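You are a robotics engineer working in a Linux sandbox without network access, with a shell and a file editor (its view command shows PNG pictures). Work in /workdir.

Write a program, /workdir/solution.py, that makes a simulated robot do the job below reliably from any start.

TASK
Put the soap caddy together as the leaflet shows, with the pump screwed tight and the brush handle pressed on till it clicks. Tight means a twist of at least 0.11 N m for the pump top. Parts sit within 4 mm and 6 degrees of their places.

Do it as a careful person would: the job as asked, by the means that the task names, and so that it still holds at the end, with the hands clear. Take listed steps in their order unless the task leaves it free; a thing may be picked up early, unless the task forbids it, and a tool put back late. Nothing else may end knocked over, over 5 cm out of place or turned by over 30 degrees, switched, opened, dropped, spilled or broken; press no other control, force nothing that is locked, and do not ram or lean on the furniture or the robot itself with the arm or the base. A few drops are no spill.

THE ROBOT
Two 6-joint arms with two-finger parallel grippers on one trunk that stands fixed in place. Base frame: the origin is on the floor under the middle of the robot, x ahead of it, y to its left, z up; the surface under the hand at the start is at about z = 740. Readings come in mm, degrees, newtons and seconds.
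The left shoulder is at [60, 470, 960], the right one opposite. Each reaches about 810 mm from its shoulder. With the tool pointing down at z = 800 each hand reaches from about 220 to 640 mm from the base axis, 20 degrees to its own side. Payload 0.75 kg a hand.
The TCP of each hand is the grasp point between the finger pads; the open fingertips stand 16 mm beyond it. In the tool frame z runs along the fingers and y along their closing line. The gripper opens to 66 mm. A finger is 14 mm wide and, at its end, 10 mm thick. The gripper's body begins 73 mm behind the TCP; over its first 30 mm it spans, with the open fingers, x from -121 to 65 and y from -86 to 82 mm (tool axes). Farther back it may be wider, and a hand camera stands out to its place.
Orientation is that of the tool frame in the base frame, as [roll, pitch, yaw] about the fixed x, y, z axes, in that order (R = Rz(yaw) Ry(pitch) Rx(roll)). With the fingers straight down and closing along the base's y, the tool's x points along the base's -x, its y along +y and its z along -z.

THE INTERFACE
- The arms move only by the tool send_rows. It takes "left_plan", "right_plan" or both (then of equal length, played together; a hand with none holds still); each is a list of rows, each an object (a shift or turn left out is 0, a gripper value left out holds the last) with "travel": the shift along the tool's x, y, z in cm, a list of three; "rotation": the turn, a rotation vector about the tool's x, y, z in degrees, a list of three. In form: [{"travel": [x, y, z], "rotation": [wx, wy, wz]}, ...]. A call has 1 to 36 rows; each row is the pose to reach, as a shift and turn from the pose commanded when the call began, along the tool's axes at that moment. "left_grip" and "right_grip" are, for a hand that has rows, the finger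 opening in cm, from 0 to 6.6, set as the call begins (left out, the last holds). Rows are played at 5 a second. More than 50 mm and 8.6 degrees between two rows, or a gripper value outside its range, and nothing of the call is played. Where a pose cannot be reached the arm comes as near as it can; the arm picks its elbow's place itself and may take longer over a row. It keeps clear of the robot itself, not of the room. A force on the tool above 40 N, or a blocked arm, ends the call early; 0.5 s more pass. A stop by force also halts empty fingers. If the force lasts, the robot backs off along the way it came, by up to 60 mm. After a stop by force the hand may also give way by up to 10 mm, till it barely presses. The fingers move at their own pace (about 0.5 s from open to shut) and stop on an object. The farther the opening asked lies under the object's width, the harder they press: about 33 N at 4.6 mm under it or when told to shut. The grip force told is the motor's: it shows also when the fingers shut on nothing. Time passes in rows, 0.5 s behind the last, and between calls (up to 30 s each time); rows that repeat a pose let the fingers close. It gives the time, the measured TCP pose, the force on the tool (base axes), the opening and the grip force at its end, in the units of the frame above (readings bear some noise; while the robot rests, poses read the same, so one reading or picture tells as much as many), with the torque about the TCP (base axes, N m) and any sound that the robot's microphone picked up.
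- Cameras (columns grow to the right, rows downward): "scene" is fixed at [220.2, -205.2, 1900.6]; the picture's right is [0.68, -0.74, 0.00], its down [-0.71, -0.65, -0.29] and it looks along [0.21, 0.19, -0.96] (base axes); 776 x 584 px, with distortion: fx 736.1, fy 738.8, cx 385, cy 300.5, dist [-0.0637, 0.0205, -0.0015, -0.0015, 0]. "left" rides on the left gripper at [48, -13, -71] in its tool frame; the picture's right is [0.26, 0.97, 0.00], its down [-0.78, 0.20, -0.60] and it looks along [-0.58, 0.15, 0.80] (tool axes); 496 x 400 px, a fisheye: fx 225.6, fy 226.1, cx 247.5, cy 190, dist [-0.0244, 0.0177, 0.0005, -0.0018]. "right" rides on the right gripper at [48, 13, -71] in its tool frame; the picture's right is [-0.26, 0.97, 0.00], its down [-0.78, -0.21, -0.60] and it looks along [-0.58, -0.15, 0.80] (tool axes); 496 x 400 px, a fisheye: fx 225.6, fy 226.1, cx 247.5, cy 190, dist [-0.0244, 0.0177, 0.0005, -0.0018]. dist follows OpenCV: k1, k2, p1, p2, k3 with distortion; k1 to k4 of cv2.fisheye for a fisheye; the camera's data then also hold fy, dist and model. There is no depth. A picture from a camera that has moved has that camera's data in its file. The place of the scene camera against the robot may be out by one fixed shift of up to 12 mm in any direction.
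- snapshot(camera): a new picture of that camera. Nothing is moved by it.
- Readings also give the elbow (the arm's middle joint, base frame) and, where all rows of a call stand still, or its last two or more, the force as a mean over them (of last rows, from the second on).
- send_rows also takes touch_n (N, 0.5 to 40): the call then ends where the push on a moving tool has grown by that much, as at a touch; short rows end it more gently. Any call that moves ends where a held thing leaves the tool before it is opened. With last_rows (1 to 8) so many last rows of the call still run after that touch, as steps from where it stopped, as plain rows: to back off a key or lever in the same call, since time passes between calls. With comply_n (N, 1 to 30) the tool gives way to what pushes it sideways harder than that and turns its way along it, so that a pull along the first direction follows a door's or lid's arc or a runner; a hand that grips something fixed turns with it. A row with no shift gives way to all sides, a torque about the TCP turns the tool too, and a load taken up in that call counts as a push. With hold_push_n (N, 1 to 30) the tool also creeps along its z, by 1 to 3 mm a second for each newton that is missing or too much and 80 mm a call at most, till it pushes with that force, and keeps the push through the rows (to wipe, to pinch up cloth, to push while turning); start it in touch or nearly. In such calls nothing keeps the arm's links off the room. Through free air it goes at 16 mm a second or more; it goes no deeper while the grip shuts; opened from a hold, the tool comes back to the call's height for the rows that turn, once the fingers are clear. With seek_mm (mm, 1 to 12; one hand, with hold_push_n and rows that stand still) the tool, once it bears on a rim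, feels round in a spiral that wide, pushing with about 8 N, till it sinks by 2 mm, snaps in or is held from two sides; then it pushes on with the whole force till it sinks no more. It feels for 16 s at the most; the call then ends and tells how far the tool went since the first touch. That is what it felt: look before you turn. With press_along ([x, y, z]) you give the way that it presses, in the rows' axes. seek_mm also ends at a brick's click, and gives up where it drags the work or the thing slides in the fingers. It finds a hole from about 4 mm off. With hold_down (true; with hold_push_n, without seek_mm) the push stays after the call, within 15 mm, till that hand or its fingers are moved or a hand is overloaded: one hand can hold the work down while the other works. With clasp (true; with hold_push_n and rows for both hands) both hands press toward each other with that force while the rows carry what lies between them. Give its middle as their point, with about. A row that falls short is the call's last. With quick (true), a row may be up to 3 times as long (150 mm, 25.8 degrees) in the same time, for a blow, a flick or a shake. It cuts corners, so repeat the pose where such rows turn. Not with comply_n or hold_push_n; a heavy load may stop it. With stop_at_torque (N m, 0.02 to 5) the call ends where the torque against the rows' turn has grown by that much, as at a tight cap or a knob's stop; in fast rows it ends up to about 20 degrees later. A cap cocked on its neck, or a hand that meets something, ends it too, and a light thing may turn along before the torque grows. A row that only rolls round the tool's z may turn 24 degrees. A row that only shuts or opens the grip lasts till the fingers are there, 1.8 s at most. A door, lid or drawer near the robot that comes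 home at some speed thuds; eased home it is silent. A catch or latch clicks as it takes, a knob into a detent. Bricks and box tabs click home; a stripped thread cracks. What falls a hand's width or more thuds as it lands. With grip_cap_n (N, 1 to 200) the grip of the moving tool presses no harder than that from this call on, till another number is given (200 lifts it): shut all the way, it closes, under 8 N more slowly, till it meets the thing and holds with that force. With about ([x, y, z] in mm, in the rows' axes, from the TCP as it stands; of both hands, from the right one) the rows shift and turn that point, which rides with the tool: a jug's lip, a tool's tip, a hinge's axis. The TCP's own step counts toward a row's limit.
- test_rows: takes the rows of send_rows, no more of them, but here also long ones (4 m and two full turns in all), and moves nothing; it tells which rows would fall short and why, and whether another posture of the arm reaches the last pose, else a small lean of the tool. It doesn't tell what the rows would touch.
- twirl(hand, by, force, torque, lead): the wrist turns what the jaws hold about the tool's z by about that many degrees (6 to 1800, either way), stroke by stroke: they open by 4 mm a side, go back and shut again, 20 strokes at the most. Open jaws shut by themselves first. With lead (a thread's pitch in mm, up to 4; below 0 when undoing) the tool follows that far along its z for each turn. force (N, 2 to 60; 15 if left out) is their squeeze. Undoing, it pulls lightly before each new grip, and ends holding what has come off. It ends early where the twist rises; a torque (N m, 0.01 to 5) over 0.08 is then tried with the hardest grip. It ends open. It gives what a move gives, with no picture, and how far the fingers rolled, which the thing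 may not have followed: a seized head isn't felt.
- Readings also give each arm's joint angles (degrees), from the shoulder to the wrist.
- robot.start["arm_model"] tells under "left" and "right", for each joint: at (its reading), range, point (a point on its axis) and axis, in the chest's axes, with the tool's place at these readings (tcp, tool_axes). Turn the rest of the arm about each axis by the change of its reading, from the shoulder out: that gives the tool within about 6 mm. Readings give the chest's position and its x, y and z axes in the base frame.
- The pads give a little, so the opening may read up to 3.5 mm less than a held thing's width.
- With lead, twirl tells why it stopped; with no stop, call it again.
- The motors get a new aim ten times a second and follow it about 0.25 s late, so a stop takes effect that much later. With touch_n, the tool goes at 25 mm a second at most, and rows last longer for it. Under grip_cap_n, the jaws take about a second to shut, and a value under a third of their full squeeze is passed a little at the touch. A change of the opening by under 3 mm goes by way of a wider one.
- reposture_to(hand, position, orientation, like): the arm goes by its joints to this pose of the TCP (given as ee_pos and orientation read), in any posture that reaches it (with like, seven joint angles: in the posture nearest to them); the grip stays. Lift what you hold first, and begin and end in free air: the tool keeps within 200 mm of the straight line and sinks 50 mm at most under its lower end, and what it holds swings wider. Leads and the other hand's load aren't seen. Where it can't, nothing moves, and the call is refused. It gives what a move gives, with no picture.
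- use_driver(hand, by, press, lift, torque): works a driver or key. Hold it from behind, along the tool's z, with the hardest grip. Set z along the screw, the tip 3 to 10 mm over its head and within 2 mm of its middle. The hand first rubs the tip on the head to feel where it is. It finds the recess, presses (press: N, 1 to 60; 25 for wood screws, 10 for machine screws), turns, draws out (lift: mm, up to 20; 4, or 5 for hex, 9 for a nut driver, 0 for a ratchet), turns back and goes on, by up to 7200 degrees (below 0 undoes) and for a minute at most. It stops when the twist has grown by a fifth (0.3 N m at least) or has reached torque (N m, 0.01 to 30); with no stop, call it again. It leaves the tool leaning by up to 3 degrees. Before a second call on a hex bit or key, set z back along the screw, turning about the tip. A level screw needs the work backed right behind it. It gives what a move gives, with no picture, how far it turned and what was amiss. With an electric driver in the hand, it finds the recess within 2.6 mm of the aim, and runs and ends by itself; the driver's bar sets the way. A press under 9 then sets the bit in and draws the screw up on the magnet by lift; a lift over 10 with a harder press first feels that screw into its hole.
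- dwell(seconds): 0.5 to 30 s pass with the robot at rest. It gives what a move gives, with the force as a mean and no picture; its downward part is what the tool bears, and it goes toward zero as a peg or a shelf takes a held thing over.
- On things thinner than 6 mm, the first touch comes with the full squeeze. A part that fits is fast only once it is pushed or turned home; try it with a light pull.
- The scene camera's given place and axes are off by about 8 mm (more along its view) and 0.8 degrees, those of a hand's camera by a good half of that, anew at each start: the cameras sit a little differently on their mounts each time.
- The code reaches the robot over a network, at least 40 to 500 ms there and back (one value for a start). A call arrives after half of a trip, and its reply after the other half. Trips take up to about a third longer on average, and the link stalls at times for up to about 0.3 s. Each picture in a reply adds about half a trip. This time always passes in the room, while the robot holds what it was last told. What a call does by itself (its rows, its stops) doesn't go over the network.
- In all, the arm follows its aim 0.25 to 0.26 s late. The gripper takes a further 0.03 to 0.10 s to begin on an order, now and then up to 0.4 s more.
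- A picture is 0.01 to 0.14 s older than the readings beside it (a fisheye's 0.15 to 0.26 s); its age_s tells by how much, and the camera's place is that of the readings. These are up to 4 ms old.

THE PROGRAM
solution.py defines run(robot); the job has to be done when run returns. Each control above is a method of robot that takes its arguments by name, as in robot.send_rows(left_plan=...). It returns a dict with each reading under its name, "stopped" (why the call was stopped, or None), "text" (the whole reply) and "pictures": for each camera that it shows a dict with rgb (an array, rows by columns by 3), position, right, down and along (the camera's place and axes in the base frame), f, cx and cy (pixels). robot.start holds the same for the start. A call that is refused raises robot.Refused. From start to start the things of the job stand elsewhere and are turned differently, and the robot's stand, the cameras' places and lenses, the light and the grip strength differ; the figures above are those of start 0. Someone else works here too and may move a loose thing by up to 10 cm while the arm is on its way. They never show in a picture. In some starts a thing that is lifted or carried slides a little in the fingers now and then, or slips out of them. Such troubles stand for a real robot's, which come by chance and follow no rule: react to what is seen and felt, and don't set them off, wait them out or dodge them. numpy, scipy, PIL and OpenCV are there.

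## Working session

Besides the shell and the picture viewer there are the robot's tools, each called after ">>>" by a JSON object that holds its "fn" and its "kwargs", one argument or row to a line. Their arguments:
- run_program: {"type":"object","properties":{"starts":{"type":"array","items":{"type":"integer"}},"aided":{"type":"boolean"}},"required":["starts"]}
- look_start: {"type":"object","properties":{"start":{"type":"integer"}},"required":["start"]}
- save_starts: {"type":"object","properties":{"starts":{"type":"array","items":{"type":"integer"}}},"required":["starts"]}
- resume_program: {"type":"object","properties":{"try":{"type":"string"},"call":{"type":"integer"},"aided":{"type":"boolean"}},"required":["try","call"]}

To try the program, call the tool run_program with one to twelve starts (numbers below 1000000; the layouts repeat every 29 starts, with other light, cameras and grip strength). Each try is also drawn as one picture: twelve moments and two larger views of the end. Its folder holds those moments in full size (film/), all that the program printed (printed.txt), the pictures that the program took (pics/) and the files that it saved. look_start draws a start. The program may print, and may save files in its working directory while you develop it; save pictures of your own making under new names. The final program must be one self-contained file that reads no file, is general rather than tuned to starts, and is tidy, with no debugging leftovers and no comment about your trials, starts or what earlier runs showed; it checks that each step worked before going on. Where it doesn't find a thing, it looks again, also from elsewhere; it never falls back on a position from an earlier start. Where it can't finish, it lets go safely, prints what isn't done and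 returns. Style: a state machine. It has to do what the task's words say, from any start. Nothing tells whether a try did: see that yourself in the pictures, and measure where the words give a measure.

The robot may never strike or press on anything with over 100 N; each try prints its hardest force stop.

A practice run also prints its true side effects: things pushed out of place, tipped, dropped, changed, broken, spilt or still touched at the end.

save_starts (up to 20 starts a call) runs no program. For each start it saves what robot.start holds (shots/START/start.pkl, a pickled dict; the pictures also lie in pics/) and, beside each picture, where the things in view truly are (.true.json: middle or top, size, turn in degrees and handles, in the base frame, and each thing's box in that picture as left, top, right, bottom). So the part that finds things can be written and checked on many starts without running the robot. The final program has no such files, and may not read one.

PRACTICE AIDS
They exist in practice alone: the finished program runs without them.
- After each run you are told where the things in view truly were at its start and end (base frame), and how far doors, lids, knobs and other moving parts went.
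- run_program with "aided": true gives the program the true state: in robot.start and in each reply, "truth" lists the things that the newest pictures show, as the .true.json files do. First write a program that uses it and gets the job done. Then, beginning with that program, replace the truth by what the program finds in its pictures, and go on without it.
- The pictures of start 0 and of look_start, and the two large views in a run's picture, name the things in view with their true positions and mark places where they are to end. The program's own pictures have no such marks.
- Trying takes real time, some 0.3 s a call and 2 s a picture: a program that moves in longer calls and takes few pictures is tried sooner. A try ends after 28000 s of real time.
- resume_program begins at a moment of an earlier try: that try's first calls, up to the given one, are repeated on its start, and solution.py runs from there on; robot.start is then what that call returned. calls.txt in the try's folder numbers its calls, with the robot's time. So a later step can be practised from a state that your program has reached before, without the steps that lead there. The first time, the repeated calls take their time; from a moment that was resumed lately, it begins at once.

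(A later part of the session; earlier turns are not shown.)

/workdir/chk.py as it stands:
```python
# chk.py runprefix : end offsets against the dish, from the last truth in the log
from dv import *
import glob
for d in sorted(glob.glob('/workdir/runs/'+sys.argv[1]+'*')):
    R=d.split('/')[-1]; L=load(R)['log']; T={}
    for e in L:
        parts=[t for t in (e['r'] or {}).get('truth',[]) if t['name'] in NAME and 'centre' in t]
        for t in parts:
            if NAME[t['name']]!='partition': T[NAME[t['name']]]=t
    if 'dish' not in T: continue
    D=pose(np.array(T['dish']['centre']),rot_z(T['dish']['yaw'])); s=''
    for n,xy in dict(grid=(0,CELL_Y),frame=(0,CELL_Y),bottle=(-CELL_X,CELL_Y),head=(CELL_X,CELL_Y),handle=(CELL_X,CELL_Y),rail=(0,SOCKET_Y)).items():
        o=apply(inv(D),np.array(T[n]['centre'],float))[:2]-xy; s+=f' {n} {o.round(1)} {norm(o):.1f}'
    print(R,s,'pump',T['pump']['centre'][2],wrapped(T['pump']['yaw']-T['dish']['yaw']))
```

>>> {"fn": "run_program", "kwargs": {
  "starts": [116,124,5156,135,31,172,173,174,175,176],
  "aided": true
}}

```text
start 116: the program ran to its end; ended at 1218 s after 525 calls; force stops 0; side effects: none; picture: runs/040_start116/film.png
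truly, at the start (base frame, mm): drip dish middle [365.0, 6.0, 758.0], turned -100.0 degrees; bamboo grid middle [488.0, 7.0, 744.0], turned -88.0 degrees; caddy frame middle [549.0, 246.0, 770.0], turned -95.0 degrees; bamboo partition middle [611.0, -156.0, 785.0], turned -106.0 degrees; bamboo partition middle [599.0, -200.0, 785.0], turned -106.0 degrees; soap bottle middle [339.0, -223.0, 795.0], turned 162.0 degrees; brush head middle [456.0, -175.0, 761.0], turned -98.0 degrees; cloth rail middle [406.0, 262.0, 747.0], turned -100.0 degrees; pump top middle [624.0, 100.0, 759.0], turned -119.0 degrees; brush handle middle [609.0, -85.0, 767.0], turned 125.0 degrees; teal mailer right outer wall middle [363.0, -725.0, 741.0], turned to -0.0 degrees (shut 90.0, open 0.0); teal mailer right front ear middle [274.0, -716.0, 741.0], turned to -0.0 degrees (shut 90.0, open 0.0); teal mailer right wall top middle [363.0, -760.0, 741.0], turned to 0.0 degrees (shut 90.0, open 0.0); teal mailer right inner wall middle [363.0, -794.0, 741.0], turned to 0.0 degrees (shut 90.0, open 0.0); teal mailer middle [363.0, -600.0, 741.0], turned -90.0 degrees; teal mailer right back ear middle [452.0, -716.0, 741.0], turned to 0.0 degrees (shut 90.0, open 0.0)
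truly, at the end (base frame, mm): drip dish middle [365.0, 6.0, 758.0], turned -100.0 degrees; bamboo grid middle [352.0, 9.0, 754.0], turned -101.0 degrees; caddy frame middle [351.0, 9.0, 788.0], turned -100.0 degrees; bamboo partition middle [343.0, -31.0, 795.0], turned -100.0 degrees; bamboo partition middle [358.0, 49.0, 795.0], turned -100.0 degrees; soap bottle middle [363.0, 77.0, 813.0], turned 122.0 degrees; brush head middle [338.0, -62.0, 779.0], turned -46.0 degrees; cloth rail middle [399.0, 0.0, 822.0], turned -100.0 degrees; pump top middle [352.0, 79.0, 847.0], turned -100.0 degrees; brush handle middle [338.0, -62.0, 818.0], turned 45.0 degrees; check valve middle [350.0, 465.0, 754.0], turned -90.0 degrees; check valve middle [350.0, 417.0, 754.0], turned -90.0 degrees; teal mailer left front ear middle [274.0, -484.0, 741.0], turned to -0.0 degrees (shut 90.0, open 0.0); compression nut middle [360.0, 535.0, 751.0], turned -90.0 degrees; teal mailer left outer wall middle [363.0, -475.0, 741.0], turned to -0.0 degrees (shut 90.0, open 0.0); teal mailer left wall top middle [363.0, -440.0, 741.0], turned to 0.0 degrees (shut 90.0, open 0.0)
truly, parts that move: teal mailer right outer wall turns from 90 (shut) to 0 (open) degrees: -0 at the start, -0 to -0 on the way, -0 at the end; teal mailer right front ear turns from 90 (shut) to 0 (open) degrees: -0 at the start, -0 to -0 on the way, -0 at the end; teal mailer right wall top turns from 90 (shut) to 0 (open) degrees: 0 at the start, 0 to 0 on the way, 0 at the end; teal mailer right inner wall turns from 90 (shut) to 0 (open) degrees: 0 at the start, 0 to 0 on the way, 0 at the end; teal mailer right back ear turns from 90 (shut) to 0 (open) degrees: 0 at the start, 0 to 0 on the way, 0 at the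 end; teal mailer left front ear turns from 90 (shut) to 0 (open) degrees: -0 at the start, -0 to -0 on the way, -0 at the end; teal mailer left outer wall turns from 90 (shut) to 0 (open) degrees: -0 at the start, -0 to -0 on the way, -0 at the end; teal mailer left wall top turns from 90 (shut) to 0 (open) degrees: 0 at the start, 0 to 0 on the way, 0 at the end
In insert: the partition 1 catches
In lift: the right arm stopped: stopped in row 6 (right hand): the held thing left the tool; the commanded pose is now the measured one
In carry: the right arm stopped: stopped in row 15 (right hand): the held thing left the tool; the commanded pose is now the measured one
The soap caddy is together.
calls 525 real 2443 {'send_rows': 1484, 'snapshot': 357, 'dwell': 7} 19:28:09 MB 334 cpu 341

start 124: the program ran to its end; ended at 1181 s after 491 calls; force stops 0; side effects: none; picture: runs/040_start124/film.png
truly, at the start (base frame, mm): drip dish middle [321.0, 154.0, 758.0], turned -88.0 degrees; bamboo grid middle [500.0, 186.0, 744.0], turned -19.0 degrees; caddy frame middle [553.0, 380.0, 770.0], turned 68.0 degrees; bamboo partition middle [572.0, -37.0, 785.0], turned -98.0 degrees; bamboo partition middle [566.0, -81.0, 785.0], turned -98.0 degrees; soap bottle middle [460.0, 72.0, 795.0], turned -165.0 degrees; brush head middle [385.0, -110.0, 761.0], turned -102.0 degrees; cloth rail middle [374.0, 393.0, 747.0], turned -99.0 degrees; pump top middle [410.0, 10.0, 756.0], turned -38.0 degrees; brush handle middle [289.0, -17.0, 767.0], turned -117.0 degrees; teal mailer left inner wall middle [313.0, -306.0, 741.0], turned to 0.0 degrees (shut 90.0, open 0.0); parts stand middle [565.0, -86.0, 781.0], turned -98.0 degrees; teal mailer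 left wall top middle [313.0, -340.0, 741.0], turned to 0.0 degrees (shut 90.0, open 0.0); teal mailer left outer wall middle [313.0, -375.0, 741.0], turned to -0.0 degrees (shut 90.0, open 0.0); teal mailer left back ear middle [402.0, -384.0, 741.0], turned to 0.0 degrees (shut 90.0, open 0.0); check valve middle [300.0, 517.0, 754.0], turned -90.0 degrees
truly, at the end (base frame, mm): drip dish middle [321.0, 154.0, 758.0], turned -88.0 degrees; bamboo grid middle [307.0, 153.0, 754.0], turned -89.0 degrees; caddy frame middle [307.0, 152.0, 788.0], turned -88.0 degrees; bamboo partition middle [308.0, 112.0, 795.0], turned -88.0 degrees; bamboo partition middle [306.0, 194.0, 795.0], turned -88.0 degrees; soap bottle middle [306.0, 225.0, 813.0], turned -6.0 degrees; brush head middle [309.0, 81.0, 779.0], turned 124.0 degrees; cloth rail middle [358.0, 155.0, 822.0], turned 92.0 degrees; pump top middle [296.0, 225.0, 847.0], turned -88.0 degrees; brush handle middle [309.0, 81.0, 818.0], turned -146.0 degrees; check valve middle [300.0, 517.0, 754.0], turned -90.0 degrees; teal mailer middle [313.0, -500.0, 741.0], turned -90.0 degrees; teal mailer front wall middle [223.0, -500.0, 741.0], turned to 0.0 degrees (shut 90.0, open 0.0); hose nozzle middle [405.0, 540.0, 762.0], turned -90.0 degrees; teal mailer left outer wall middle [313.0, -375.0, 741.0], turned to -0.0 degrees (shut 90.0, open 0.0); teal mailer back wall middle [404.0, -500.0, 741.0], turned to -0.0 degrees (shut 90.0, open 0.0)
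truly, parts that move: teal mailer left inner wall turns from 90 (shut) to 0 (open) degrees: 0 at the start, 0 to 0 on the way, 0 at the end; teal mailer left wall top turns from 90 (shut) to 0 (open) degrees: 0 at the start, 0 to 0 on the way, 0 at the end; teal mailer left outer wall turns from 90 (shut) to 0 (open) degrees: -0 at the start, -0 to -0 on the way, -0 at the end; teal mailer left back ear turns from 90 (shut) to 0 (open) degrees: 0 at the start, 0 to 0 on the way, 0 at the end; teal mailer front wall turns from 90 (shut) to 0 (open) degrees: 0 at the start, 0 to 0 on the way, 0 at the end; teal mailer back wall turns from 90 (shut) to 0 (open) degrees: -0 at the start, -0 to -0 on the way, -0 at the end; teal mailer left front ear turns from 90 (shut) to 0 (open) degrees: -0 at the start, -0 to -0 on the way, -0 at the end
The grid has moved.
The soap caddy is together.
calls 491 real 2419 {'send_rows': 1488, 'snapshot': 368} 19:28:32 MB 333 cpu 297

start 5156: the program ran to its end; ended at 249 s after 47 calls; force stops 0; side effects: none; picture: runs/040_start5156/film.png
truly, at the start (base frame, mm): drip dish middle [316.0, -26.0, 758.0], turned -95.0 degrees; bamboo grid middle [516.0, -57.0, 744.0], turned 18.0 degrees; caddy frame middle [549.0, 255.0, 770.0], turned 69.0 degrees; bamboo partition middle [565.0, -152.0, 785.0], turned -90.0 degrees; bamboo partition middle [565.0, -197.0, 785.0], turned -90.0 degrees; soap bottle middle [283.0, -267.0, 795.0], turned -122.0 degrees; brush head middle [398.0, -209.0, 761.0], turned -110.0 degrees; cloth rail middle [342.0, 253.0, 747.0], turned -93.0 degrees; pump top middle [607.0, -249.0, 756.0], turned 65.0 degrees; brush handle middle [476.0, -261.0, 767.0], turned 167.0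 degrees; teal mailer left inner wall middle [313.0, -456.0, 741.0], turned to 0.0 degrees (shut 90.0, open 0.0); parts stand middle [565.0, -202.0, 781.0], turned -90.0 degrees; teal mailer left wall top middle [313.0, -490.0, 741.0], turned to 0.0 degrees (shut 90.0, open 0.0); teal mailer left back ear middle [402.0, -534.0, 741.0], turned to 0.0 degrees (shut 90.0, open 0.0); teal mailer left outer wall middle [313.0, -525.0, 741.0], turned to -0.0 degrees (shut 90.0, open 0.0); teal mailer left lid wing middle [493.0, -545.0, 741.0], turned to 0.0 degrees (shut 90.0, open 0.0)
truly, at the end (base frame, mm): drip dish middle [316.0, -26.0, 758.0], turned -95.0 degrees; bamboo grid middle [516.0, -57.0, 744.0], turned 18.0 degrees; caddy frame middle [549.0, 255.0, 770.0], turned 69.0 degrees; bamboo partition middle [565.0, -152.0, 785.0], turned -90.0 degrees; bamboo partition middle [565.0, -197.0, 785.0], turned -90.0 degrees; soap bottle middle [283.0, -267.0, 795.0], turned -122.0 degrees; brush head middle [398.0, -209.0, 761.0], turned -110.0 degrees; cloth rail middle [342.0, 253.0, 747.0], turned -93.0 degrees; pump top middle [607.0, -249.0, 756.0], turned 65.0 degrees; brush handle middle [476.0, -261.0, 767.0], turned 167.0 degrees; teal mailer left wall top middle [313.0, -490.0, 741.0], turned to 0.0 degrees (shut 90.0, open 0.0); teal mailer left inner wall middle [313.0, -456.0, 741.0], turned to 0.0 degrees (shut 90.0, open 0.0); teal mailer left outer wall middle [313.0, -525.0, 741.0], turned to -0.0 degrees (shut 90.0, open 0.0); teal mailer left front ear middle [224.0, -534.0, 741.0], turned to -0.0 degrees (shut 90.0, open 0.0); trap bottom middle [310.0, 735.0, 768.0], turned -78.0 degrees; teal mailer left back ear middle [402.0, -534.0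, 741.0], turned to 0.0 degrees (shut 90.0, open 0.0)
truly, parts that move: teal mailer left inner wall turns from 90 (shut) to 0 (open) degrees: 0 at the start, 0 to 0 on the way, 0 at the end; teal mailer left wall top turns from 90 (shut) to 0 (open) degrees: 0 at the start, 0 to 0 on the way, 0 at the end; teal mailer left back ear turns from 90 (shut) to 0 (open) degrees: 0 at the start, 0 to 0 on the way, 0 at the end; teal mailer left outer wall turns from 90 (shut) to 0 (open) degrees: -0 at the start, -0 to -0 on the way, -0 at the end; teal mailer left lid wing turns from 90 (shut) to 0 (open) degrees: 0 at the start, 0 to 0 on the way, 0 at the end; teal mailer left front ear turns from 90 (shut) to 0 (open) degrees: -0 at the start, -0 to -0 on the way, -0 at the end; teal mailer tuck flap turns from 90 (shut) to 0 (open) degrees: -0 at the start, -0 to -0 on the way, -0 at the end
Giving up: the pump isn't to be found
Not done: grid, frame, partition 1, partition 2, bottle, pump, head, handle, rail.
calls 47 real 568 {'send_rows': 226, 'snapshot': 53} 18:56:54 MB 409 cpu 117

start 135: the program ran to its end; ended at 1514 s after 628 calls; force stops 0; side effects: none; picture: runs/040_start135/film.png
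truly, at the start (base frame, mm): drip dish middle [366.0, 96.0, 758.0], turned -91.0 degrees; bamboo grid middle [535.0, 144.0, 744.0], turned 89.0 degrees; caddy frame middle [627.0, 366.0, 770.0], turned 54.0 degrees; bamboo partition middle [618.0, -30.0, 785.0], turned -93.0 degrees; bamboo partition middle [616.0, -75.0, 785.0], turned -93.0 degrees; soap bottle middle [348.0, -77.0, 795.0], turned 21.0 degrees; brush head middle [406.0, -186.0, 761.0], turned -63.0 degrees; cloth rail middle [450.0, 352.0, 747.0], turned -88.0 degrees; pump top middle [520.0, 150.0, 764.0], turned 55.0 degrees; brush handle middle [515.0, -27.0, 767.0], turned 69.0 degrees; teal mailer right outer wall middle [363.0, -675.0, 741.0], turned to -0.0 degrees (shut 90.0, open 0.0); teal mailer right wall top middle [363.0, -710.0, 741.0], turned to 0.0 degrees (shut 90.0, open 0.0); teal mailer right inner wall middle [363.0, -744.0, 741.0], turned to 0.0 degrees (shut 90.0, open 0.0); teal mailer right front ear middle [274.0, -666.0, 741.0], turned to -0.0 degrees (shut 90.0, open 0.0); teal mailer right back ear middle [452.0, -666.0, 741.0], turned to 0.0 degrees (shut 90.0, open 0.0); teal mailer middle [363.0, -550.0, 741.0], turned -90.0 degrees
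truly, at the end (base frame, mm): drip dish middle [366.0, 96.0, 758.0], turned -91.0 degrees; bamboo grid middle [352.0, 96.0, 754.0], turned -92.0 degrees; caddy frame middle [352.0, 97.0, 788.0], turned 89.0 degrees; bamboo partition middle [351.0, 56.0, 795.0], turned -91.0 degrees; bamboo partition middle [352.0, 138.0, 795.0], turned -91.0 degrees; soap bottle middle [353.0, 169.0, 813.0], turned -69.0 degrees; brush head middle [350.0, 26.0, 779.0], turned -16.0 degrees; cloth rail middle [403.0, 95.0, 822.0], turned -91.0 degrees; pump top middle [343.0, 169.0, 847.0], turned -90.0 degrees; brush handle middle [350.0, 26.0, 818.0], turned 99.0 degrees; check valve middle [350.0, 467.0, 754.0], turned -90.0 degrees; check valve middle [350.0, 515.0, 754.0], turned -90.0 degrees; teal mailer right front ear middle [274.0, -666.0, 741.0], turned to -0.0 degrees (shut 90.0, open 0.0); compression nut middle [360.0, 585.0, 751.0], turned -90.0 degrees; hose nozzle middle [455.0, 490.0, 762.0], turned -90.0 degrees; teal mailer front wall middle [273.0, -550.0, 741.0], turned to 0.0 degrees (shut 90.0, open 0.0)
truly, parts that move: teal mailer right outer wall turns from 90 (shut) to 0 (open) degrees: -0 at the start, -0 to -0 on the way, -0 at the end; teal mailer right wall top turns from 90 (shut) to 0 (open) degrees: 0 at the start, 0 to 0 on the way, 0 at the end; teal mailer right inner wall turns from 90 (shut) to 0 (open) degrees: 0 at the start, 0 to 0 on the way, 0 at the end; teal mailer right front ear turns from 90 (shut) to 0 (open) degrees: -0 at the start, -0 to -0 on the way, -0 at the end; teal mailer right back ear turns from 90 (shut) to 0 (open) degrees: 0 at the start, 0 to 0 on the way, 0 at the end; teal mailer front wall turns from 90 (shut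) to 0 (open) degrees: 0 at the start, 0 to 0 on the way, 0 at the end; teal mailer left inner wall turns from 90 (shut) to 0 (open) degrees: 0 at the start, 0 to 0 on the way, 0 at the end; teal mailer left wall top turns from 90 (shut) to 0 (open) degrees: 0 at the start, 0 to 0 on the way, 0 at the end
In grip: the fingers missed the frame
The frame has moved.
In insert: the frame catches
In insert: the frame catches
In insert: the frame catches
In insert: the frame catches
In insert: the frame catches
In insert: the frame catches
In insert: the pump catches
The soap caddy is together.
calls 628 real 3034 {'send_rows': 1892, 'snapshot': 380, 'dwell': 26} 19:38:00 MB 344 cpu 477

start 31: the program ran to its end; ended at 1419 s after 593 calls; force stops 0; side effects: none; picture: runs/040_start31/film.png
truly, at the start (base frame, mm): drip dish middle [384.0, 84.0, 758.0], turned -95.0 degrees; bamboo grid middle [496.0, 70.0, 744.0], turned -93.0 degrees; caddy frame middle [579.0, 288.0, 770.0], turned -53.0 degrees; bamboo partition middle [630.0, -19.0, 785.0], turned -108.0 degrees; bamboo partition middle [616.0, -62.0, 785.0], turned -108.0 degrees; soap bottle middle [457.0, -100.0, 795.0], turned 71.0 degrees; brush head middle [379.0, -125.0, 761.0], turned -19.0 degrees; cloth rail middle [367.0, 355.0, 747.0], turned -93.0 degrees; pump top middle [666.0, -159.0, 756.0], turned -159.0 degrees; brush handle middle [605.0, 115.0, 767.0], turned -134.0 degrees; teal mailer right wall top middle [363.0, -710.0, 741.0], turned to 0.0 degrees (shut 90.0, open 0.0); teal mailer right outer wall middle [363.0, -675.0, 741.0], turned to -0.0 degrees (shut 90.0, open 0.0); teal mailer right inner wall middle [363.0, -744.0, 741.0], turned to 0.0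 degrees (shut 90.0, open 0.0); teal mailer right front ear middle [274.0, -666.0, 741.0], turned to -0.0 degrees (shut 90.0, open 0.0); teal mailer right back ear middle [452.0, -666.0, 741.0], turned to 0.0 degrees (shut 90.0, open 0.0); teal mailer middle [363.0, -550.0, 741.0], turned -90.0 degrees
truly, at the end (base frame, mm): drip dish middle [384.0, 84.0, 758.0], turned -95.0 degrees; bamboo grid middle [371.0, 85.0, 754.0], turned 84.0 degrees; caddy frame middle [371.0, 85.0, 788.0], turned -95.0 degrees; bamboo partition middle [367.0, 45.0, 795.0], turned -95.0 degrees; bamboo partition middle [375.0, 126.0, 795.0], turned -95.0 degrees; soap bottle middle [378.0, 155.0, 813.0], turned 50.0 degrees; brush head middle [366.0, 13.0, 779.0], turned 8.0 degrees; cloth rail middle [421.0, 80.0, 822.0], turned -95.0 degrees; pump top middle [368.0, 156.0, 847.0], turned -95.0 degrees; brush handle middle [366.0, 13.0, 818.0], turned 150.0 degrees; check valve middle [350.0, 467.0, 754.0], turned -90.0 degrees; check valve middle [350.0, 515.0, 754.0], turned -90.0 degrees; teal mailer right front ear middle [274.0, -666.0, 741.0], turned to -0.0 degrees (shut 90.0, open 0.0); teal mailer front wall middle [273.0, -550.0, 741.0], turned to 0.0 degrees (shut 90.0, open 0.0); compression nut middle [360.0, 585.0, 751.0], turned -90.0 degrees; teal mailer right outer wall middle [363.0, -675.0, 741.0], turned to -0.0 degrees (shut 90.0, open 0.0)
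truly, parts that move: teal mailer right wall top turns from 90 (shut) to 0 (open) degrees: 0 at the start, 0 to 0 on the way, 0 at the end; teal mailer right outer wall turns from 90 (shut) to 0 (open) degrees: -0 at the start, -0 to -0 on the way, -0 at the end; teal mailer right inner wall turns from 90 (shut) to 0 (open) degrees: 0 at the start, 0 to 0 on the way, 0 at the end; teal mailer right front ear turns from 90 (shut) to 0 (open) degrees: -0 at the start, -0 to -0 on the way, -0 at the end; teal mailer right back ear turns from 90 (shut) to 0 (open) degrees: 0 at the start, 0 to 0 on the way, 0 at the end; teal mailer front wall turns from 90 (shut) to 0 (open) degrees: 0 at the start, 0 to 0 on the way, 0 at the end; teal mailer left inner wall turns from 90 (shut) to 0 (open) degrees: 0 at the start, 0 to 0 on the way, 0 at the end; teal mailer left front ear turns from 90 (shut) to 0 (open) degrees: -0 at the start, -0 to -0 on the way, -0 at the end
In insert: the frame catches
In approach: the handle isn't where it should be
The soap caddy is together.
calls 593 real 2780 {'send_rows': 1752, 'snapshot': 415, 'dwell': 6} 19:35:11 MB 344 cpu 356

start 172: the program ran to its end; ended at 1200 s after 503 calls; force stops 1, the hardest at 40 N; side effects: none; picture: runs/040_start172/film.png
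truly, at the start (base frame, mm): drip dish middle [373.0, 4.0, 758.0], turned -92.0 degrees; bamboo grid middle [483.0, -2.0, 744.0], turned -89.0 degrees; caddy frame middle [619.0, 169.0, 770.0], turned -104.0 degrees; bamboo partition middle [624.0, -203.0, 785.0], turned -98.0 degrees; bamboo partition middle [618.0, -248.0, 785.0], turned -98.0 degrees; soap bottle middle [433.0, -188.0, 795.0], turned 169.0 degrees; brush head middle [309.0, -248.0, 761.0], turned 168.0 degrees; cloth rail middle [381.0, 243.0, 747.0], turned -84.0 degrees; pump top middle [361.0, -317.0, 756.0], turned -101.0 degrees; brush handle middle [454.0, -269.0, 767.0], turned 46.0 degrees; teal mailer left inner wall middle [363.0, -456.0, 741.0], turned to 0.0 degrees (shut 90.0, open 0.0); teal mailer left wall top middle [363.0, -490.0, 741.0], turned to 0.0 degrees (shut 90.0, open 0.0); parts stand middle [618.0, -252.0, 781.0], turned -98.0 degrees; teal mailer left outer wall middle [363.0, -525.0, 741.0], turned to -0.0 degrees (shut 90.0, open 0.0); teal mailer left back ear middle [452.0, -534.0, 741.0], turned to 0.0 degrees (shut 90.0, open 0.0); teal mailer left front ear middle [274.0, -534.0, 741.0], turned to -0.0 degrees (shut 90.0, open 0.0)
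truly, at the end (base frame, mm): drip dish middle [373.0, 4.0, 758.0], turned -92.0 degrees; bamboo grid middle [359.0, 5.0, 754.0], turned -93.0 degrees; caddy frame middle [358.0, 6.0, 788.0], turned -92.0 degrees; bamboo partition middle [356.0, -36.0, 795.0], turned 88.0 degrees; bamboo partition middle [360.0, 46.0, 795.0], turned -92.0 degrees; soap bottle middle [362.0, 77.0, 813.0], turned 32.0 degrees; brush head middle [356.0, -67.0, 779.0], turned -122.0 degrees; cloth rail middle [410.0, 3.0, 822.0], turned -92.0 degrees; pump top middle [351.0, 77.0, 847.0], turned -89.0 degrees; brush handle middle [356.0, -67.0, 818.0], turned 106.0 degrees; compression nut middle [360.0, 485.0, 751.0], turned -90.0 degrees; check valve middle [350.0, 415.0, 754.0], turned -90.0 degrees; teal mailer left inner wall middle [363.0, -456.0, 741.0], turned to 0.0 degrees (shut 90.0, open 0.0); teal mailer left front ear middle [274.0, -534.0, 741.0], turned to -0.0 degrees (shut 90.0, open 0.0); teal mailer left wall top middle [363.0, -490.0, 741.0], turned to 0.0 degrees (shut 90.0, open 0.0); check valve middle [350.0, 367.0, 754.0], turned -90.0 degrees
truly, parts that move: teal mailer left inner wall turns from 90 (shut) to 0 (open) degrees: 0 at the start, 0 to 0 on the way, 0 at the end; teal mailer left wall top turns from 90 (shut) to 0 (open) degrees: 0 at the start, 0 to 0 on the way, 0 at the end; teal mailer left outer wall turns from 90 (shut) to 0 (open) degrees: -0 at the start, -0 to -0 on the way, -0 at the end; teal mailer left back ear turns from 90 (shut) to 0 (open) degrees: 0 at the start, 0 to 0 on the way, 0 at the end; teal mailer left front ear turns from 90 (shut) to 0 (open) degrees: -0 at the start, -0 to -0 on the way, -0 at the end; teal mailer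 front wall turns from 90 (shut) to 0 (open) degrees: 0 at the start, 0 to 0 on the way, 0 at the end
In lift: the left arm stopped: stopped in row 6 (left hand): the held thing left the tool; the commanded pose is now the measured one
The grid has moved.
In grip: the right arm stopped: stopped in row 1 (right hand): the force on the tool passed its limit at 40 N (the readings are from after the stop); the comman
In recover: the right arm stopped: stopped in row 1 (right hand): the held thing left the tool; the commanded pose is now the measured one
The soap caddy is together.
calls 503 real 2376 {'send_rows': 1443, 'snapshot': 363, 'dwell': 9} 19:27:02 MB 330 cpu 310

start 173: the program ran to its end; ended at 498 s after 209 calls; force stops 0; side effects: none; picture: runs/040_start173/film.png
truly, at the start (base frame, mm): drip dish middle [362.0, 51.0, 758.0], turned -99.0 degrees; bamboo grid middle [550.0, 27.0, 744.0], turned 2.0 degrees; caddy frame middle [575.0, 304.0, 770.0], turned 129.0 degrees; bamboo partition middle [639.0, -130.0, 785.0], turned -91.0 degrees; bamboo partition middle [639.0, -175.0, 785.0], turned -91.0 degrees; soap bottle middle [379.0, -173.0, 795.0], turned -161.0 degrees; brush head middle [467.0, -222.0, 761.0], turned 122.0 degrees; cloth rail middle [389.0, 283.0, 747.0], turned -86.0 degrees; pump top middle [706.0, -270.0, 749.0], turned -150.0 degrees; brush handle middle [483.0, -130.0, 767.0], turned 162.0 degrees; teal mailer left inner wall middle [363.0, -406.0, 741.0], turned to 0.0 degrees (shut 90.0, open 0.0); teal mailer left wall top middle [363.0, -440.0, 741.0], turned to 0.0 degrees (shut 90.0, open 0.0); teal mailer left outer wall middle [363.0, -475.0, 741.0], turned to -0.0 degrees (shut 90.0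, open 0.0); parts stand middle [639.0, -180.0, 781.0], turned -91.0 degrees; teal mailer left front ear middle [274.0, -484.0, 741.0], turned to -0.0 degrees (shut 90.0, open 0.0); teal mailer left back ear middle [452.0, -484.0, 741.0], turned to 0.0 degrees (shut 90.0, open 0.0)
truly, at the end (base frame, mm): drip dish middle [362.0, 51.0, 758.0], turned -99.0 degrees; bamboo grid middle [349.0, 53.0, 754.0], turned -99.0 degrees; caddy frame middle [348.0, 53.0, 788.0], turned 81.0 degrees; bamboo partition middle [342.0, 12.0, 795.0], turned -99.0 degrees; bamboo partition middle [354.0, 94.0, 795.0], turned -99.0 degrees; soap bottle middle [361.0, 124.0, 813.0], turned 55.0 degrees; brush head middle [467.0, -222.0, 761.0], turned 122.0 degrees; cloth rail middle [389.0, 283.0, 747.0], turned -86.0 degrees; pump top middle [706.0, -270.0, 750.0], turned -150.0 degrees; brush handle middle [483.0, -130.0, 767.0], turned 162.0 degrees; check valve middle [350.0, 465.0, 754.0], turned -90.0 degrees; teal mailer left front ear middle [274.0, -484.0, 741.0], turned to -0.0 degrees (shut 90.0, open 0.0); check valve middle [350.0, 417.0, 754.0], turned -90.0 degrees; compression nut middle [360.0, 535.0, 751.0], turned -90.0 degrees; teal mailer left outer wall middle [363.0, -475.0, 741.0], turned to -0.0 degrees (shut 90.0, open 0.0); teal mailer left wall top middle [363.0, -440.0, 741.0], turned to 0.0 degrees (shut 90.0, open 0.0)
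truly, parts that move: teal mailer left inner wall turns from 90 (shut) to 0 (open) degrees: 0 at the start, 0 to 0 on the way, 0 at the end; teal mailer left wall top turns from 90 (shut) to 0 (open) degrees: 0 at the start, 0 to 0 on the way, 0 at the end; teal mailer left outer wall turns from 90 (shut) to 0 (open) degrees: -0 at the start, -0 to -0 on the way, -0 at the end; teal mailer left front ear turns from 90 (shut) to 0 (open) degrees: -0 at the start, -0 to -0 on the way, -0 at the end; teal mailer left back ear turns from 90 (shut) to 0 (open) degrees: 0 at the start, 0 to 0 on the way, 0 at the end; teal mailer front wall turns from 90 (shut) to 0 (open) degrees: 0 at the start, 0 to 0 on the way, 0 at the end
Giving up: no way is left to move the pump
Not done: pump, head, handle, rail.
calls 209 real 1211 {'send_rows': 635, 'snapshot': 183} 19:08:22 MB 309 cpu 167

start 174: the program ran to its end; ended at 1201 s after 542 calls; force stops 0; side effects: none; picture: runs/040_start174/film.png
truly, at the start (base frame, mm): drip dish middle [365.0, 6.0, 758.0], turned -100.0 degrees; bamboo grid middle [488.0, 7.0, 744.0], turned -88.0 degrees; caddy frame middle [549.0, 246.0, 770.0], turned -95.0 degrees; bamboo partition middle [611.0, -156.0, 785.0], turned -106.0 degrees; bamboo partition middle [599.0, -200.0, 785.0], turned -106.0 degrees; soap bottle middle [339.0, -223.0, 795.0], turned 162.0 degrees; brush head middle [456.0, -175.0, 761.0], turned -98.0 degrees; cloth rail middle [406.0, 262.0, 747.0], turned -100.0 degrees; pump top middle [624.0, 100.0, 759.0], turned -119.0 degrees; brush handle middle [609.0, -85.0, 767.0], turned 125.0 degrees; teal mailer left inner wall middle [363.0, -406.0, 741.0], turned to 0.0 degrees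 (shut 90.0, open 0.0); parts stand middle [598.0, -204.0, 781.0], turned -106.0 degrees; check valve middle [350.0, 417.0, 754.0], turned -90.0 degrees; teal mailer left wall top middle [363.0, -440.0, 741.0], turned to 0.0 degrees (shut 90.0, open 0.0); hose nozzle middle [455.0, 440.0, 762.0], turned -90.0 degrees; check valve middle [350.0, 465.0, 754.0], turned -90.0 degrees
truly, at the end (base frame, mm): drip dish middle [365.0, 6.0, 758.0], turned -100.0 degrees; bamboo grid middle [352.0, 9.0, 754.0], turned -101.0 degrees; caddy frame middle [351.0, 9.0, 788.0], turned -100.0 degrees; bamboo partition middle [344.0, -31.0, 795.0], turned 80.0 degrees; bamboo partition middle [359.0, 50.0, 795.0], turned -100.0 degrees; soap bottle middle [365.0, 80.0, 813.0], turned 133.0 degrees; brush head middle [340.0, -61.0, 779.0], turned -46.0 degrees; cloth rail middle [402.0, -1.0, 822.0], turned -100.0 degrees; pump top middle [354.0, 81.0, 847.0], turned -99.0 degrees; brush handle middle [340.0, -61.0, 818.0], turned 161.0 degrees; check valve middle [350.0, 417.0, 754.0], turned -90.0 degrees; compression nut middle [360.0, 535.0, 751.0], turned -90.0 degrees; teal mailer left front ear middle [274.0, -484.0, 741.0], turned to -0.0 degrees (shut 90.0, open 0.0); teal mailer left outer wall middle [363.0, -475.0, 741.0], turned to -0.0 degrees (shut 90.0, open 0.0); teal mailer left wall top middle [363.0, -440.0, 741.0], turned to 0.0 degrees (shut 90.0, open 0.0); teal mailer left inner wall middle [363.0, -406.0, 741.0], turned to 0.0 degrees (shut 90.0, open 0.0)
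truly, parts that move: teal mailer left inner wall turns from 90 (shut) to 0 (open) degrees: 0 at the start, 0 to 0 on the way, 0 at the end; teal mailer left wall top turns from 90 (shut) to 0 (open) degrees: 0 at the start, 0 to 0 on the way, 0 at the end; teal mailer left front ear turns from 90 (shut) to 0 (open) degrees: -0 at the start, -0 to -0 on the way, -0 at the end; teal mailer left outer wall turns from 90 (shut) to 0 (open) degrees: -0 at the start, -0 to -0 on the way, -0 at the end; teal mailer front wall turns from 90 (shut) to 0 (open) degrees: 0 at the start, 0 to 0 on the way, 0 at the end; teal mailer left back ear turns from 90 (shut) to 0 (open) degrees: 0 at the start, 0 to 0 on the way, 0 at the end
In lift: the left arm stopped: stopped in row 6 (left hand): the held thing left the tool; the commanded pose is now the measured one
In insert: the right arm is held up
In insert: the right arm is held up
In insert: the right arm is held up
In insert: the rail catches
The soap caddy is together.
calls 542 real 2487 {'send_rows': 1520, 'snapshot': 347, 'dwell': 15} 19:29:37 MB 336 cpu 345

start 175: the program ran to its end; ended at 1190 s after 522 calls; force stops 0; side effects: none; picture: runs/040_start175/film.png
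truly, at the start (base frame, mm): drip dish middle [321.0, 90.0, 758.0], turned -85.0 degrees; bamboo grid middle [456.0, -7.0, 744.0], turned -95.0 degrees; caddy frame middle [529.0, 343.0, 770.0], turned -76.0 degrees; bamboo partition middle [562.0, -26.0, 785.0], turned -93.0 degrees; bamboo partition middle [559.0, -71.0, 785.0], turned -93.0 degrees; soap bottle middle [285.0, -160.0, 795.0], turned 145.0 degrees; brush head middle [608.0, -194.0, 761.0], turned -63.0 degrees; cloth rail middle [357.0, 317.0, 747.0], turned -97.0 degrees; pump top middle [435.0, 24.0, 764.0], turned 151.0 degrees; brush handle middle [443.0, -214.0, 767.0], turned -131.0 degrees; check valve middle [300.0, 467.0, 754.0], turned -90.0 degrees; hose nozzle middle [405.0, 490.0, 762.0], turned -90.0 degrees; leaflet middle [711.0, 170.0, 873.0], turned -89.0 degrees; parts stand middle [559.0, -76.0, 781.0], turned -93.0 degrees; check valve middle [300.0, 515.0, 754.0], turned -90.0 degrees
truly, at the end (base frame, mm): drip dish middle [321.0, 90.0, 758.0], turned -85.0 degrees; bamboo grid middle [307.0, 88.0, 754.0], turned 95.0 degrees; caddy frame middle [308.0, 89.0, 788.0], turned -85.0 degrees; bamboo partition middle [311.0, 49.0, 795.0], turned -85.0 degrees; bamboo partition middle [304.0, 130.0, 795.0], turned -85.0 degrees; soap bottle middle [303.0, 159.0, 813.0], turned 156.0 degrees; brush head middle [313.0, 19.0, 779.0], turned 35.0 degrees; cloth rail middle [359.0, 93.0, 822.0], turned 95.0 degrees; pump top middle [293.0, 157.0, 847.0], turned -83.0 degrees; brush handle middle [313.0, 19.0, 818.0], turned -65.0 degrees; check valve middle [300.0, 467.0, 754.0], turned -90.0 degrees; check valve middle [300.0, 515.0, 754.0], turned -90.0 degrees; teal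 mailer left outer wall middle [313.0, -425.0, 741.0], turned to -0.0 degrees (shut 90.0, open 0.0); hose nozzle middle [405.0, 490.0, 762.0], turned -90.0 degrees; teal mailer left front ear middle [224.0, -434.0, 741.0], turned to -0.0 degrees (shut 90.0, open 0.0); compression nut middle [310.0, 585.0, 751.0], turned -90.0 degrees
truly, parts that move: teal mailer left outer wall turns from 90 (shut) to 0 (open) degrees: -0 at the start, -0 to -0 on the way, -0 at the end; teal mailer left wall top turns from 90 (shut) to 0 (open) degrees: 0 at the start, 0 to 0 on the way, 0 at the end; teal mailer left front ear turns from 90 (shut) to 0 (open) degrees: -0 at the start, -0 to -0 on the way, -0 at the end; teal mailer left back ear turns from 90 (shut) to 0 (open) degrees: 0 at the start, 0 to 0 on the way, 0 at the end; teal mailer front wall turns from 90 (shut) to 0 (open) degrees: 0 at the start, 0 to 0 on the way, 0 at the end; teal mailer left inner wall turns from 90 (shut) to 0 (open) degrees: 0 at the start, 0 to 0 on the way, 0 at the end
In insert: the partition 1 catches
In insert: the pump has slid in the fingers
The soap caddy is together.
calls 522 real 2446 {'send_rows': 1484, 'snapshot': 358, 'dwell': 17} 19:28:58 MB 333 cpu 329

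start 176: the program ran to its end; ended at 1200 s after 490 calls; force stops 0; side effects: none; picture: runs/040_start176/film.png
truly, at the start (base frame, mm): drip dish middle [384.0, 84.0, 758.0], turned -95.0 degrees; bamboo grid middle [496.0, 70.0, 744.0], turned -93.0 degrees; caddy frame middle [579.0, 288.0, 770.0], turned -53.0 degrees; bamboo partition middle [630.0, -19.0, 785.0], turned -108.0 degrees; bamboo partition middle [616.0, -62.0, 785.0], turned -108.0 degrees; soap bottle middle [457.0, -100.0, 795.0], turned 71.0 degrees; brush head middle [379.0, -125.0, 761.0], turned -19.0 degrees; cloth rail middle [367.0, 355.0, 747.0], turned -93.0 degrees; pump top middle [666.0, -159.0, 756.0], turned -159.0 degrees; brush handle middle [605.0, 115.0, 767.0], turned -134.0 degrees; teal mailer right inner wall middle [363.0, -744.0, 741.0], turned to 0.0 degrees (shut 90.0, open 0.0); teal mailer right wall top middle [363.0, -710.0, 741.0], turned to 0.0 degrees (shut 90.0, open 0.0); clip pack middle [370.0, -875.0, 749.0], turned -96.0 degrees; teal mailer right outer wall middle [363.0, -675.0, 741.0], turned to -0.0 degrees (shut 90.0, open 0.0); teal mailer right back ear middle [452.0, -666.0, 741.0], turned to 0.0 degrees (shut 90.0, open 0.0); label feeder middle [531.0, -880.0, 777.0], turned -90.0 degrees
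truly, at the end (base frame, mm): drip dish middle [384.0, 84.0, 758.0], turned -95.0 degrees; bamboo grid middle [370.0, 85.0, 754.0], turned 84.0 degrees; caddy frame middle [370.0, 86.0, 788.0], turned -96.0 degrees; bamboo partition middle [366.0, 45.0, 795.0], turned -96.0 degrees; bamboo partition middle [374.0, 126.0, 795.0], turned -95.0 degrees; soap bottle middle [379.0, 155.0, 813.0], turned 59.0 degrees; brush head middle [365.0, 16.0, 779.0], turned 23.0 degrees; cloth rail middle [421.0, 80.0, 822.0], turned -95.0 degrees; pump top middle [368.0, 156.0, 847.0], turned -96.0 degrees; brush handle middle [365.0, 16.0, 818.0], turned 177.0 degrees; check valve middle [350.0, 467.0, 754.0], turned -90.0 degrees; check valve middle [350.0, 515.0, 754.0], turned -90.0 degrees; teal mailer left front ear middle [274.0, -434.0, 741.0], turned to -0.0 degrees (shut 90.0, open 0.0); teal mailer left outer wall middle [363.0, -425.0, 741.0], turned to -0.0 degrees (shut 90.0, open 0.0); teal mailer front wall middle [273.0, -550.0, 741.0], turned to 0.0 degrees (shut 90.0, open 0.0); teal mailer left wall top middle [363.0, -390.0, 741.0], turned to 0.0 degrees (shut 90.0, open 0.0)
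truly, parts that move: teal mailer right inner wall turns from 90 (shut) to 0 (open) degrees: 0 at the start, 0 to 0 on the way, 0 at the end; teal mailer right wall top turns from 90 (shut) to 0 (open) degrees: 0 at the start, 0 to 0 on the way, 0 at the end; teal mailer right outer wall turns from 90 (shut) to 0 (open) degrees: -0 at the start, -0 to -0 on the way, -0 at the end; teal mailer right back ear turns from 90 (shut) to 0 (open) degrees: 0 at the start, 0 to 0 on the way, 0 at the end; teal mailer left front ear turns from 90 (shut) to 0 (open) degrees: -0 at the start, -0 to -0 on the way, -0 at the end; teal mailer front wall turns from 90 (shut) to 0 (open) degrees: 0 at the start, 0 to 0 on the way, 0 at the end; teal mailer left outer wall turns from 90 (shut) to 0 (open) degrees: -0 at the start, -0 to -0 on the way, -0 at the end; teal mailer left wall top turns from 90 (shut) to 0 (open) degrees: 0 at the start, 0 to 0 on the way, 0 at the end
In grip: the right arm is held up
The soap caddy is together.
calls 490 real 2374 {'send_rows': 1465, 'snapshot': 366, 'dwell': 3} 19:28:24 MB 330 cpu 295
```

```bash
cd /workdir; export OMP_NUM_THREADS=1 OPENBLAS_NUM_THREADS=1; python chk.py 040; grep -v -E '^    arrive' runs/040_start5156/trace.txt | cut -c1-200 | tail -42;  echo; grep -v -E '^    arrive' runs/040_start173/trace.txt | cut -c1-200 | tail -8
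```

```text
040_start116  grid [-0.7  0.6] 0.9 frame [-0.5 -0.4] 0.7 bottle [ 1.  -0.4] 1.1 head [ 1.1 -0.9] 1.4 handle [ 1.1 -0.9] 1.4 rail [ 0.  -2.7] 2.7 pump 847.0 0.0
040_start124  grid [ 0.5 -0.1] 0.5 frame [ 1.5 -0.2] 1.5 bottle [-0.9  1.4] 1.6 head [ 1.9 -0.6] 2.0 handle [ 1.9 -0.6] 2.0 rail [ 0.3 -0.2] 0.3 pump 847.0 0.0
040_start135  grid [ 0.2 -0.1] 0.3 frame [-0.8 -0.1] 0.8 bottle [-2.2 -0.4] 2.2 head [-0.3 -0.9] 0.9 handle [-0.3 -0.9] 0.9 rail [ 0.4 -0.2] 0.4 pump 847.0 1.0
040_start172  grid [-0.5 -0.1] 0.5 frame [-1.5 -1.2] 1.9 bottle [-2.   0.4] 2.0 head [ 1.  -0.6] 1.1 handle [ 1.  -0.6] 1.1 rail [-0.3 -0.2] 0.3 pump 847.0 3.0
040_start173  grid [0.1 0.7] 0.7 frame [ 0.2 -0.2] 0.3 bottle [-1.3  1.5] 2.0 head [182.6 160.3] 243.0 handle [ 89.2 161.7] 184.7 rail [-233.4  -46.8] 238.0 pump 750.0 -51.0
040_start174  grid [-0.7  0.6] 0.9 frame [-0.5 -0.4] 0.7 bottle [-2.3  1.1] 2.5 head [-0.3  0.9] 1.0 handle [-0.3  0.9] 1.0 rail [0.5 0.5] 0.7 pump 847.0 1.0
040_start175  grid [ 0.8 -0.2] 0.8 frame [-0.1  0.9] 0.9 bottle [0.3 2. ] 2.0 head [-0.6 -0.3] 0.6 handle [-0.6 -0.3] 0.6 rail [0.3 0.9] 1.0 pump 847.0 2.0
040_start176  grid [ 0.2 -0.1] 0.3 frame [-0.8 -0.2] 0.8 bottle [0.3 2.7] 2.7 head [-1.2  0.9] 1.5 handle [-1.2  0.9] 1.5 rail [0.8 0. ] 0.8 pump 847.0 -1.0
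040_start31  grid [0.1 0.9] 0.9 frame [0.1 0.9] 0.9 bottle [0.4 1.7] 1.8 head [1.7 2.2] 2.7 handle [1.7 2.2] 2.7 rail [0.8 0. ] 0.8 pump 847.0 0.0
040_start5156  grid [ 13.5 215.8] 216.3 frame [-300.2  221.5] 373.1 bottle [313.6   2. ] 313.6 head [104.6 111.5] 152.9 handle [149.6 193.8] 244.8 rail [-280.2  -35.6] 282.5 pump 756.0 160.0
0 survey None t=0 real=0
3 calibrate None t=9 real=196
   look 5 left 2.4s dish 0.89/4 frame 0.98/1 rail 0.98/0
   look 7 left 1.6s frame 0.94/6 rail 1.00/1 grid 1.00/2
   look 9 left 2.7s frame 0.96/1 dish 0.91/0 rail 0.98/0 grid 0.95/1 stand 0.85/0 bottle 0.93/1
   look 12 right 4.2s dish 0.80/7 grid 0.90/25 stand 0.96/10 head 0.98/11 p1 0.96/2 p2 0.99/2 handle 0.99/1
   look 14 right 2.0s grid 0.97/5 stand 0.94/2 head 0.98/6 p1 0.97/1 p2 0.94/0 dish 0.51/0
   look 16 right 0.9s dish 0.94/8 stand 0.97/9 grid 0.95/16 frame 0.98/5 rail 0.99/1 p2 1.00/3 head 0.98/12 handle 0.99/2
17 choose None t=92 real=280
17 seek None t=92 real=280
   look 20 left 0.5s dish 0.88/0 frame 0.94/0 rail 0.99/1 grid 0.98/1
   look 23 left 0.3s frame 0.99/1 rail 1.00/2
   look 24 right 0.3s frame 0.96/3 rail 1.00/4
   adopt pump [0.44, 0.31, 0.3, 0.34, 0.32, 0.33] False
   look 27 left 0.9s frame 0.95/1 rail 1.00/1 grid 1.00/1
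   look 29 left 2.3s frame 0.97/1 dish 0.92/1 rail 0.98/0 grid 0.96/0 stand 0.84/0 bottle 0.92/1
   look 32 right 1.5s dish 0.97/1 grid 0.98/7 stand 0.94/12 head 0.99/4 p1 0.96/1 handle 0.99/3 p2 0.99/0
   look 34 right 0.8s grid 1.00/1 stand 0.94/1 head 0.98/0 p1 0.98/0 p2 0.92/0
   look 36 right 1.4s stand 0.99/3 p1 1.00/4 p2 0.94/0 grid 1.00/2
   adopt pump [0.44, 0.0, 0.0, 0.31, 0.31, 0.0] False
   look 38 right 0.9s dish 0.97/1 stand 0.99/1 grid 0.97/2 frame 0.97/1 rail 1.00/0 head 0.98/1 handle 1.00/1 p2 1.00/0
   look 40 left 0.1s rail 0.96/1
   adopt pump [0.33, 0.0, 0.0, 0.0, 0.0, 0.0] False
   look 44 right 0.0s 
   adopt pump [0.0, 0.0, 0.0, 0.0, 0.0, 0.0] False
   look 46 right 0.0s 
   adopt pump [0.0, 0.0, 0.0, 0.0, 0.0, 0.0] False
Giving up: the pump isn't to be found
46 finish pump t=239 real=562
Not done: grid, frame, partition 1, partition 2, bottle, pump, head, handle, rail.

204 check bottle t=476 real=1178
   look 205 right 1.5s bottle 0.96/2 frame 0.91/1 dish 0.97/1 rail 0.97/1 p2 0.96/1 p1 0.96/6
   look 206 left 1.5s bottle 0.73/1 dish 0.90/0 frame 0.75/1 rail 0.98/1 grid - p2 0.88/4
  placed bottle [-2.5  1.4  1.6 -0.3  1.8  0. ]
206 choose bottle t=476 real=1184
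Giving up: no way is left to move the pump
207 finish pump t=476 real=1197
Not done: pump, head, handle, rail.
```

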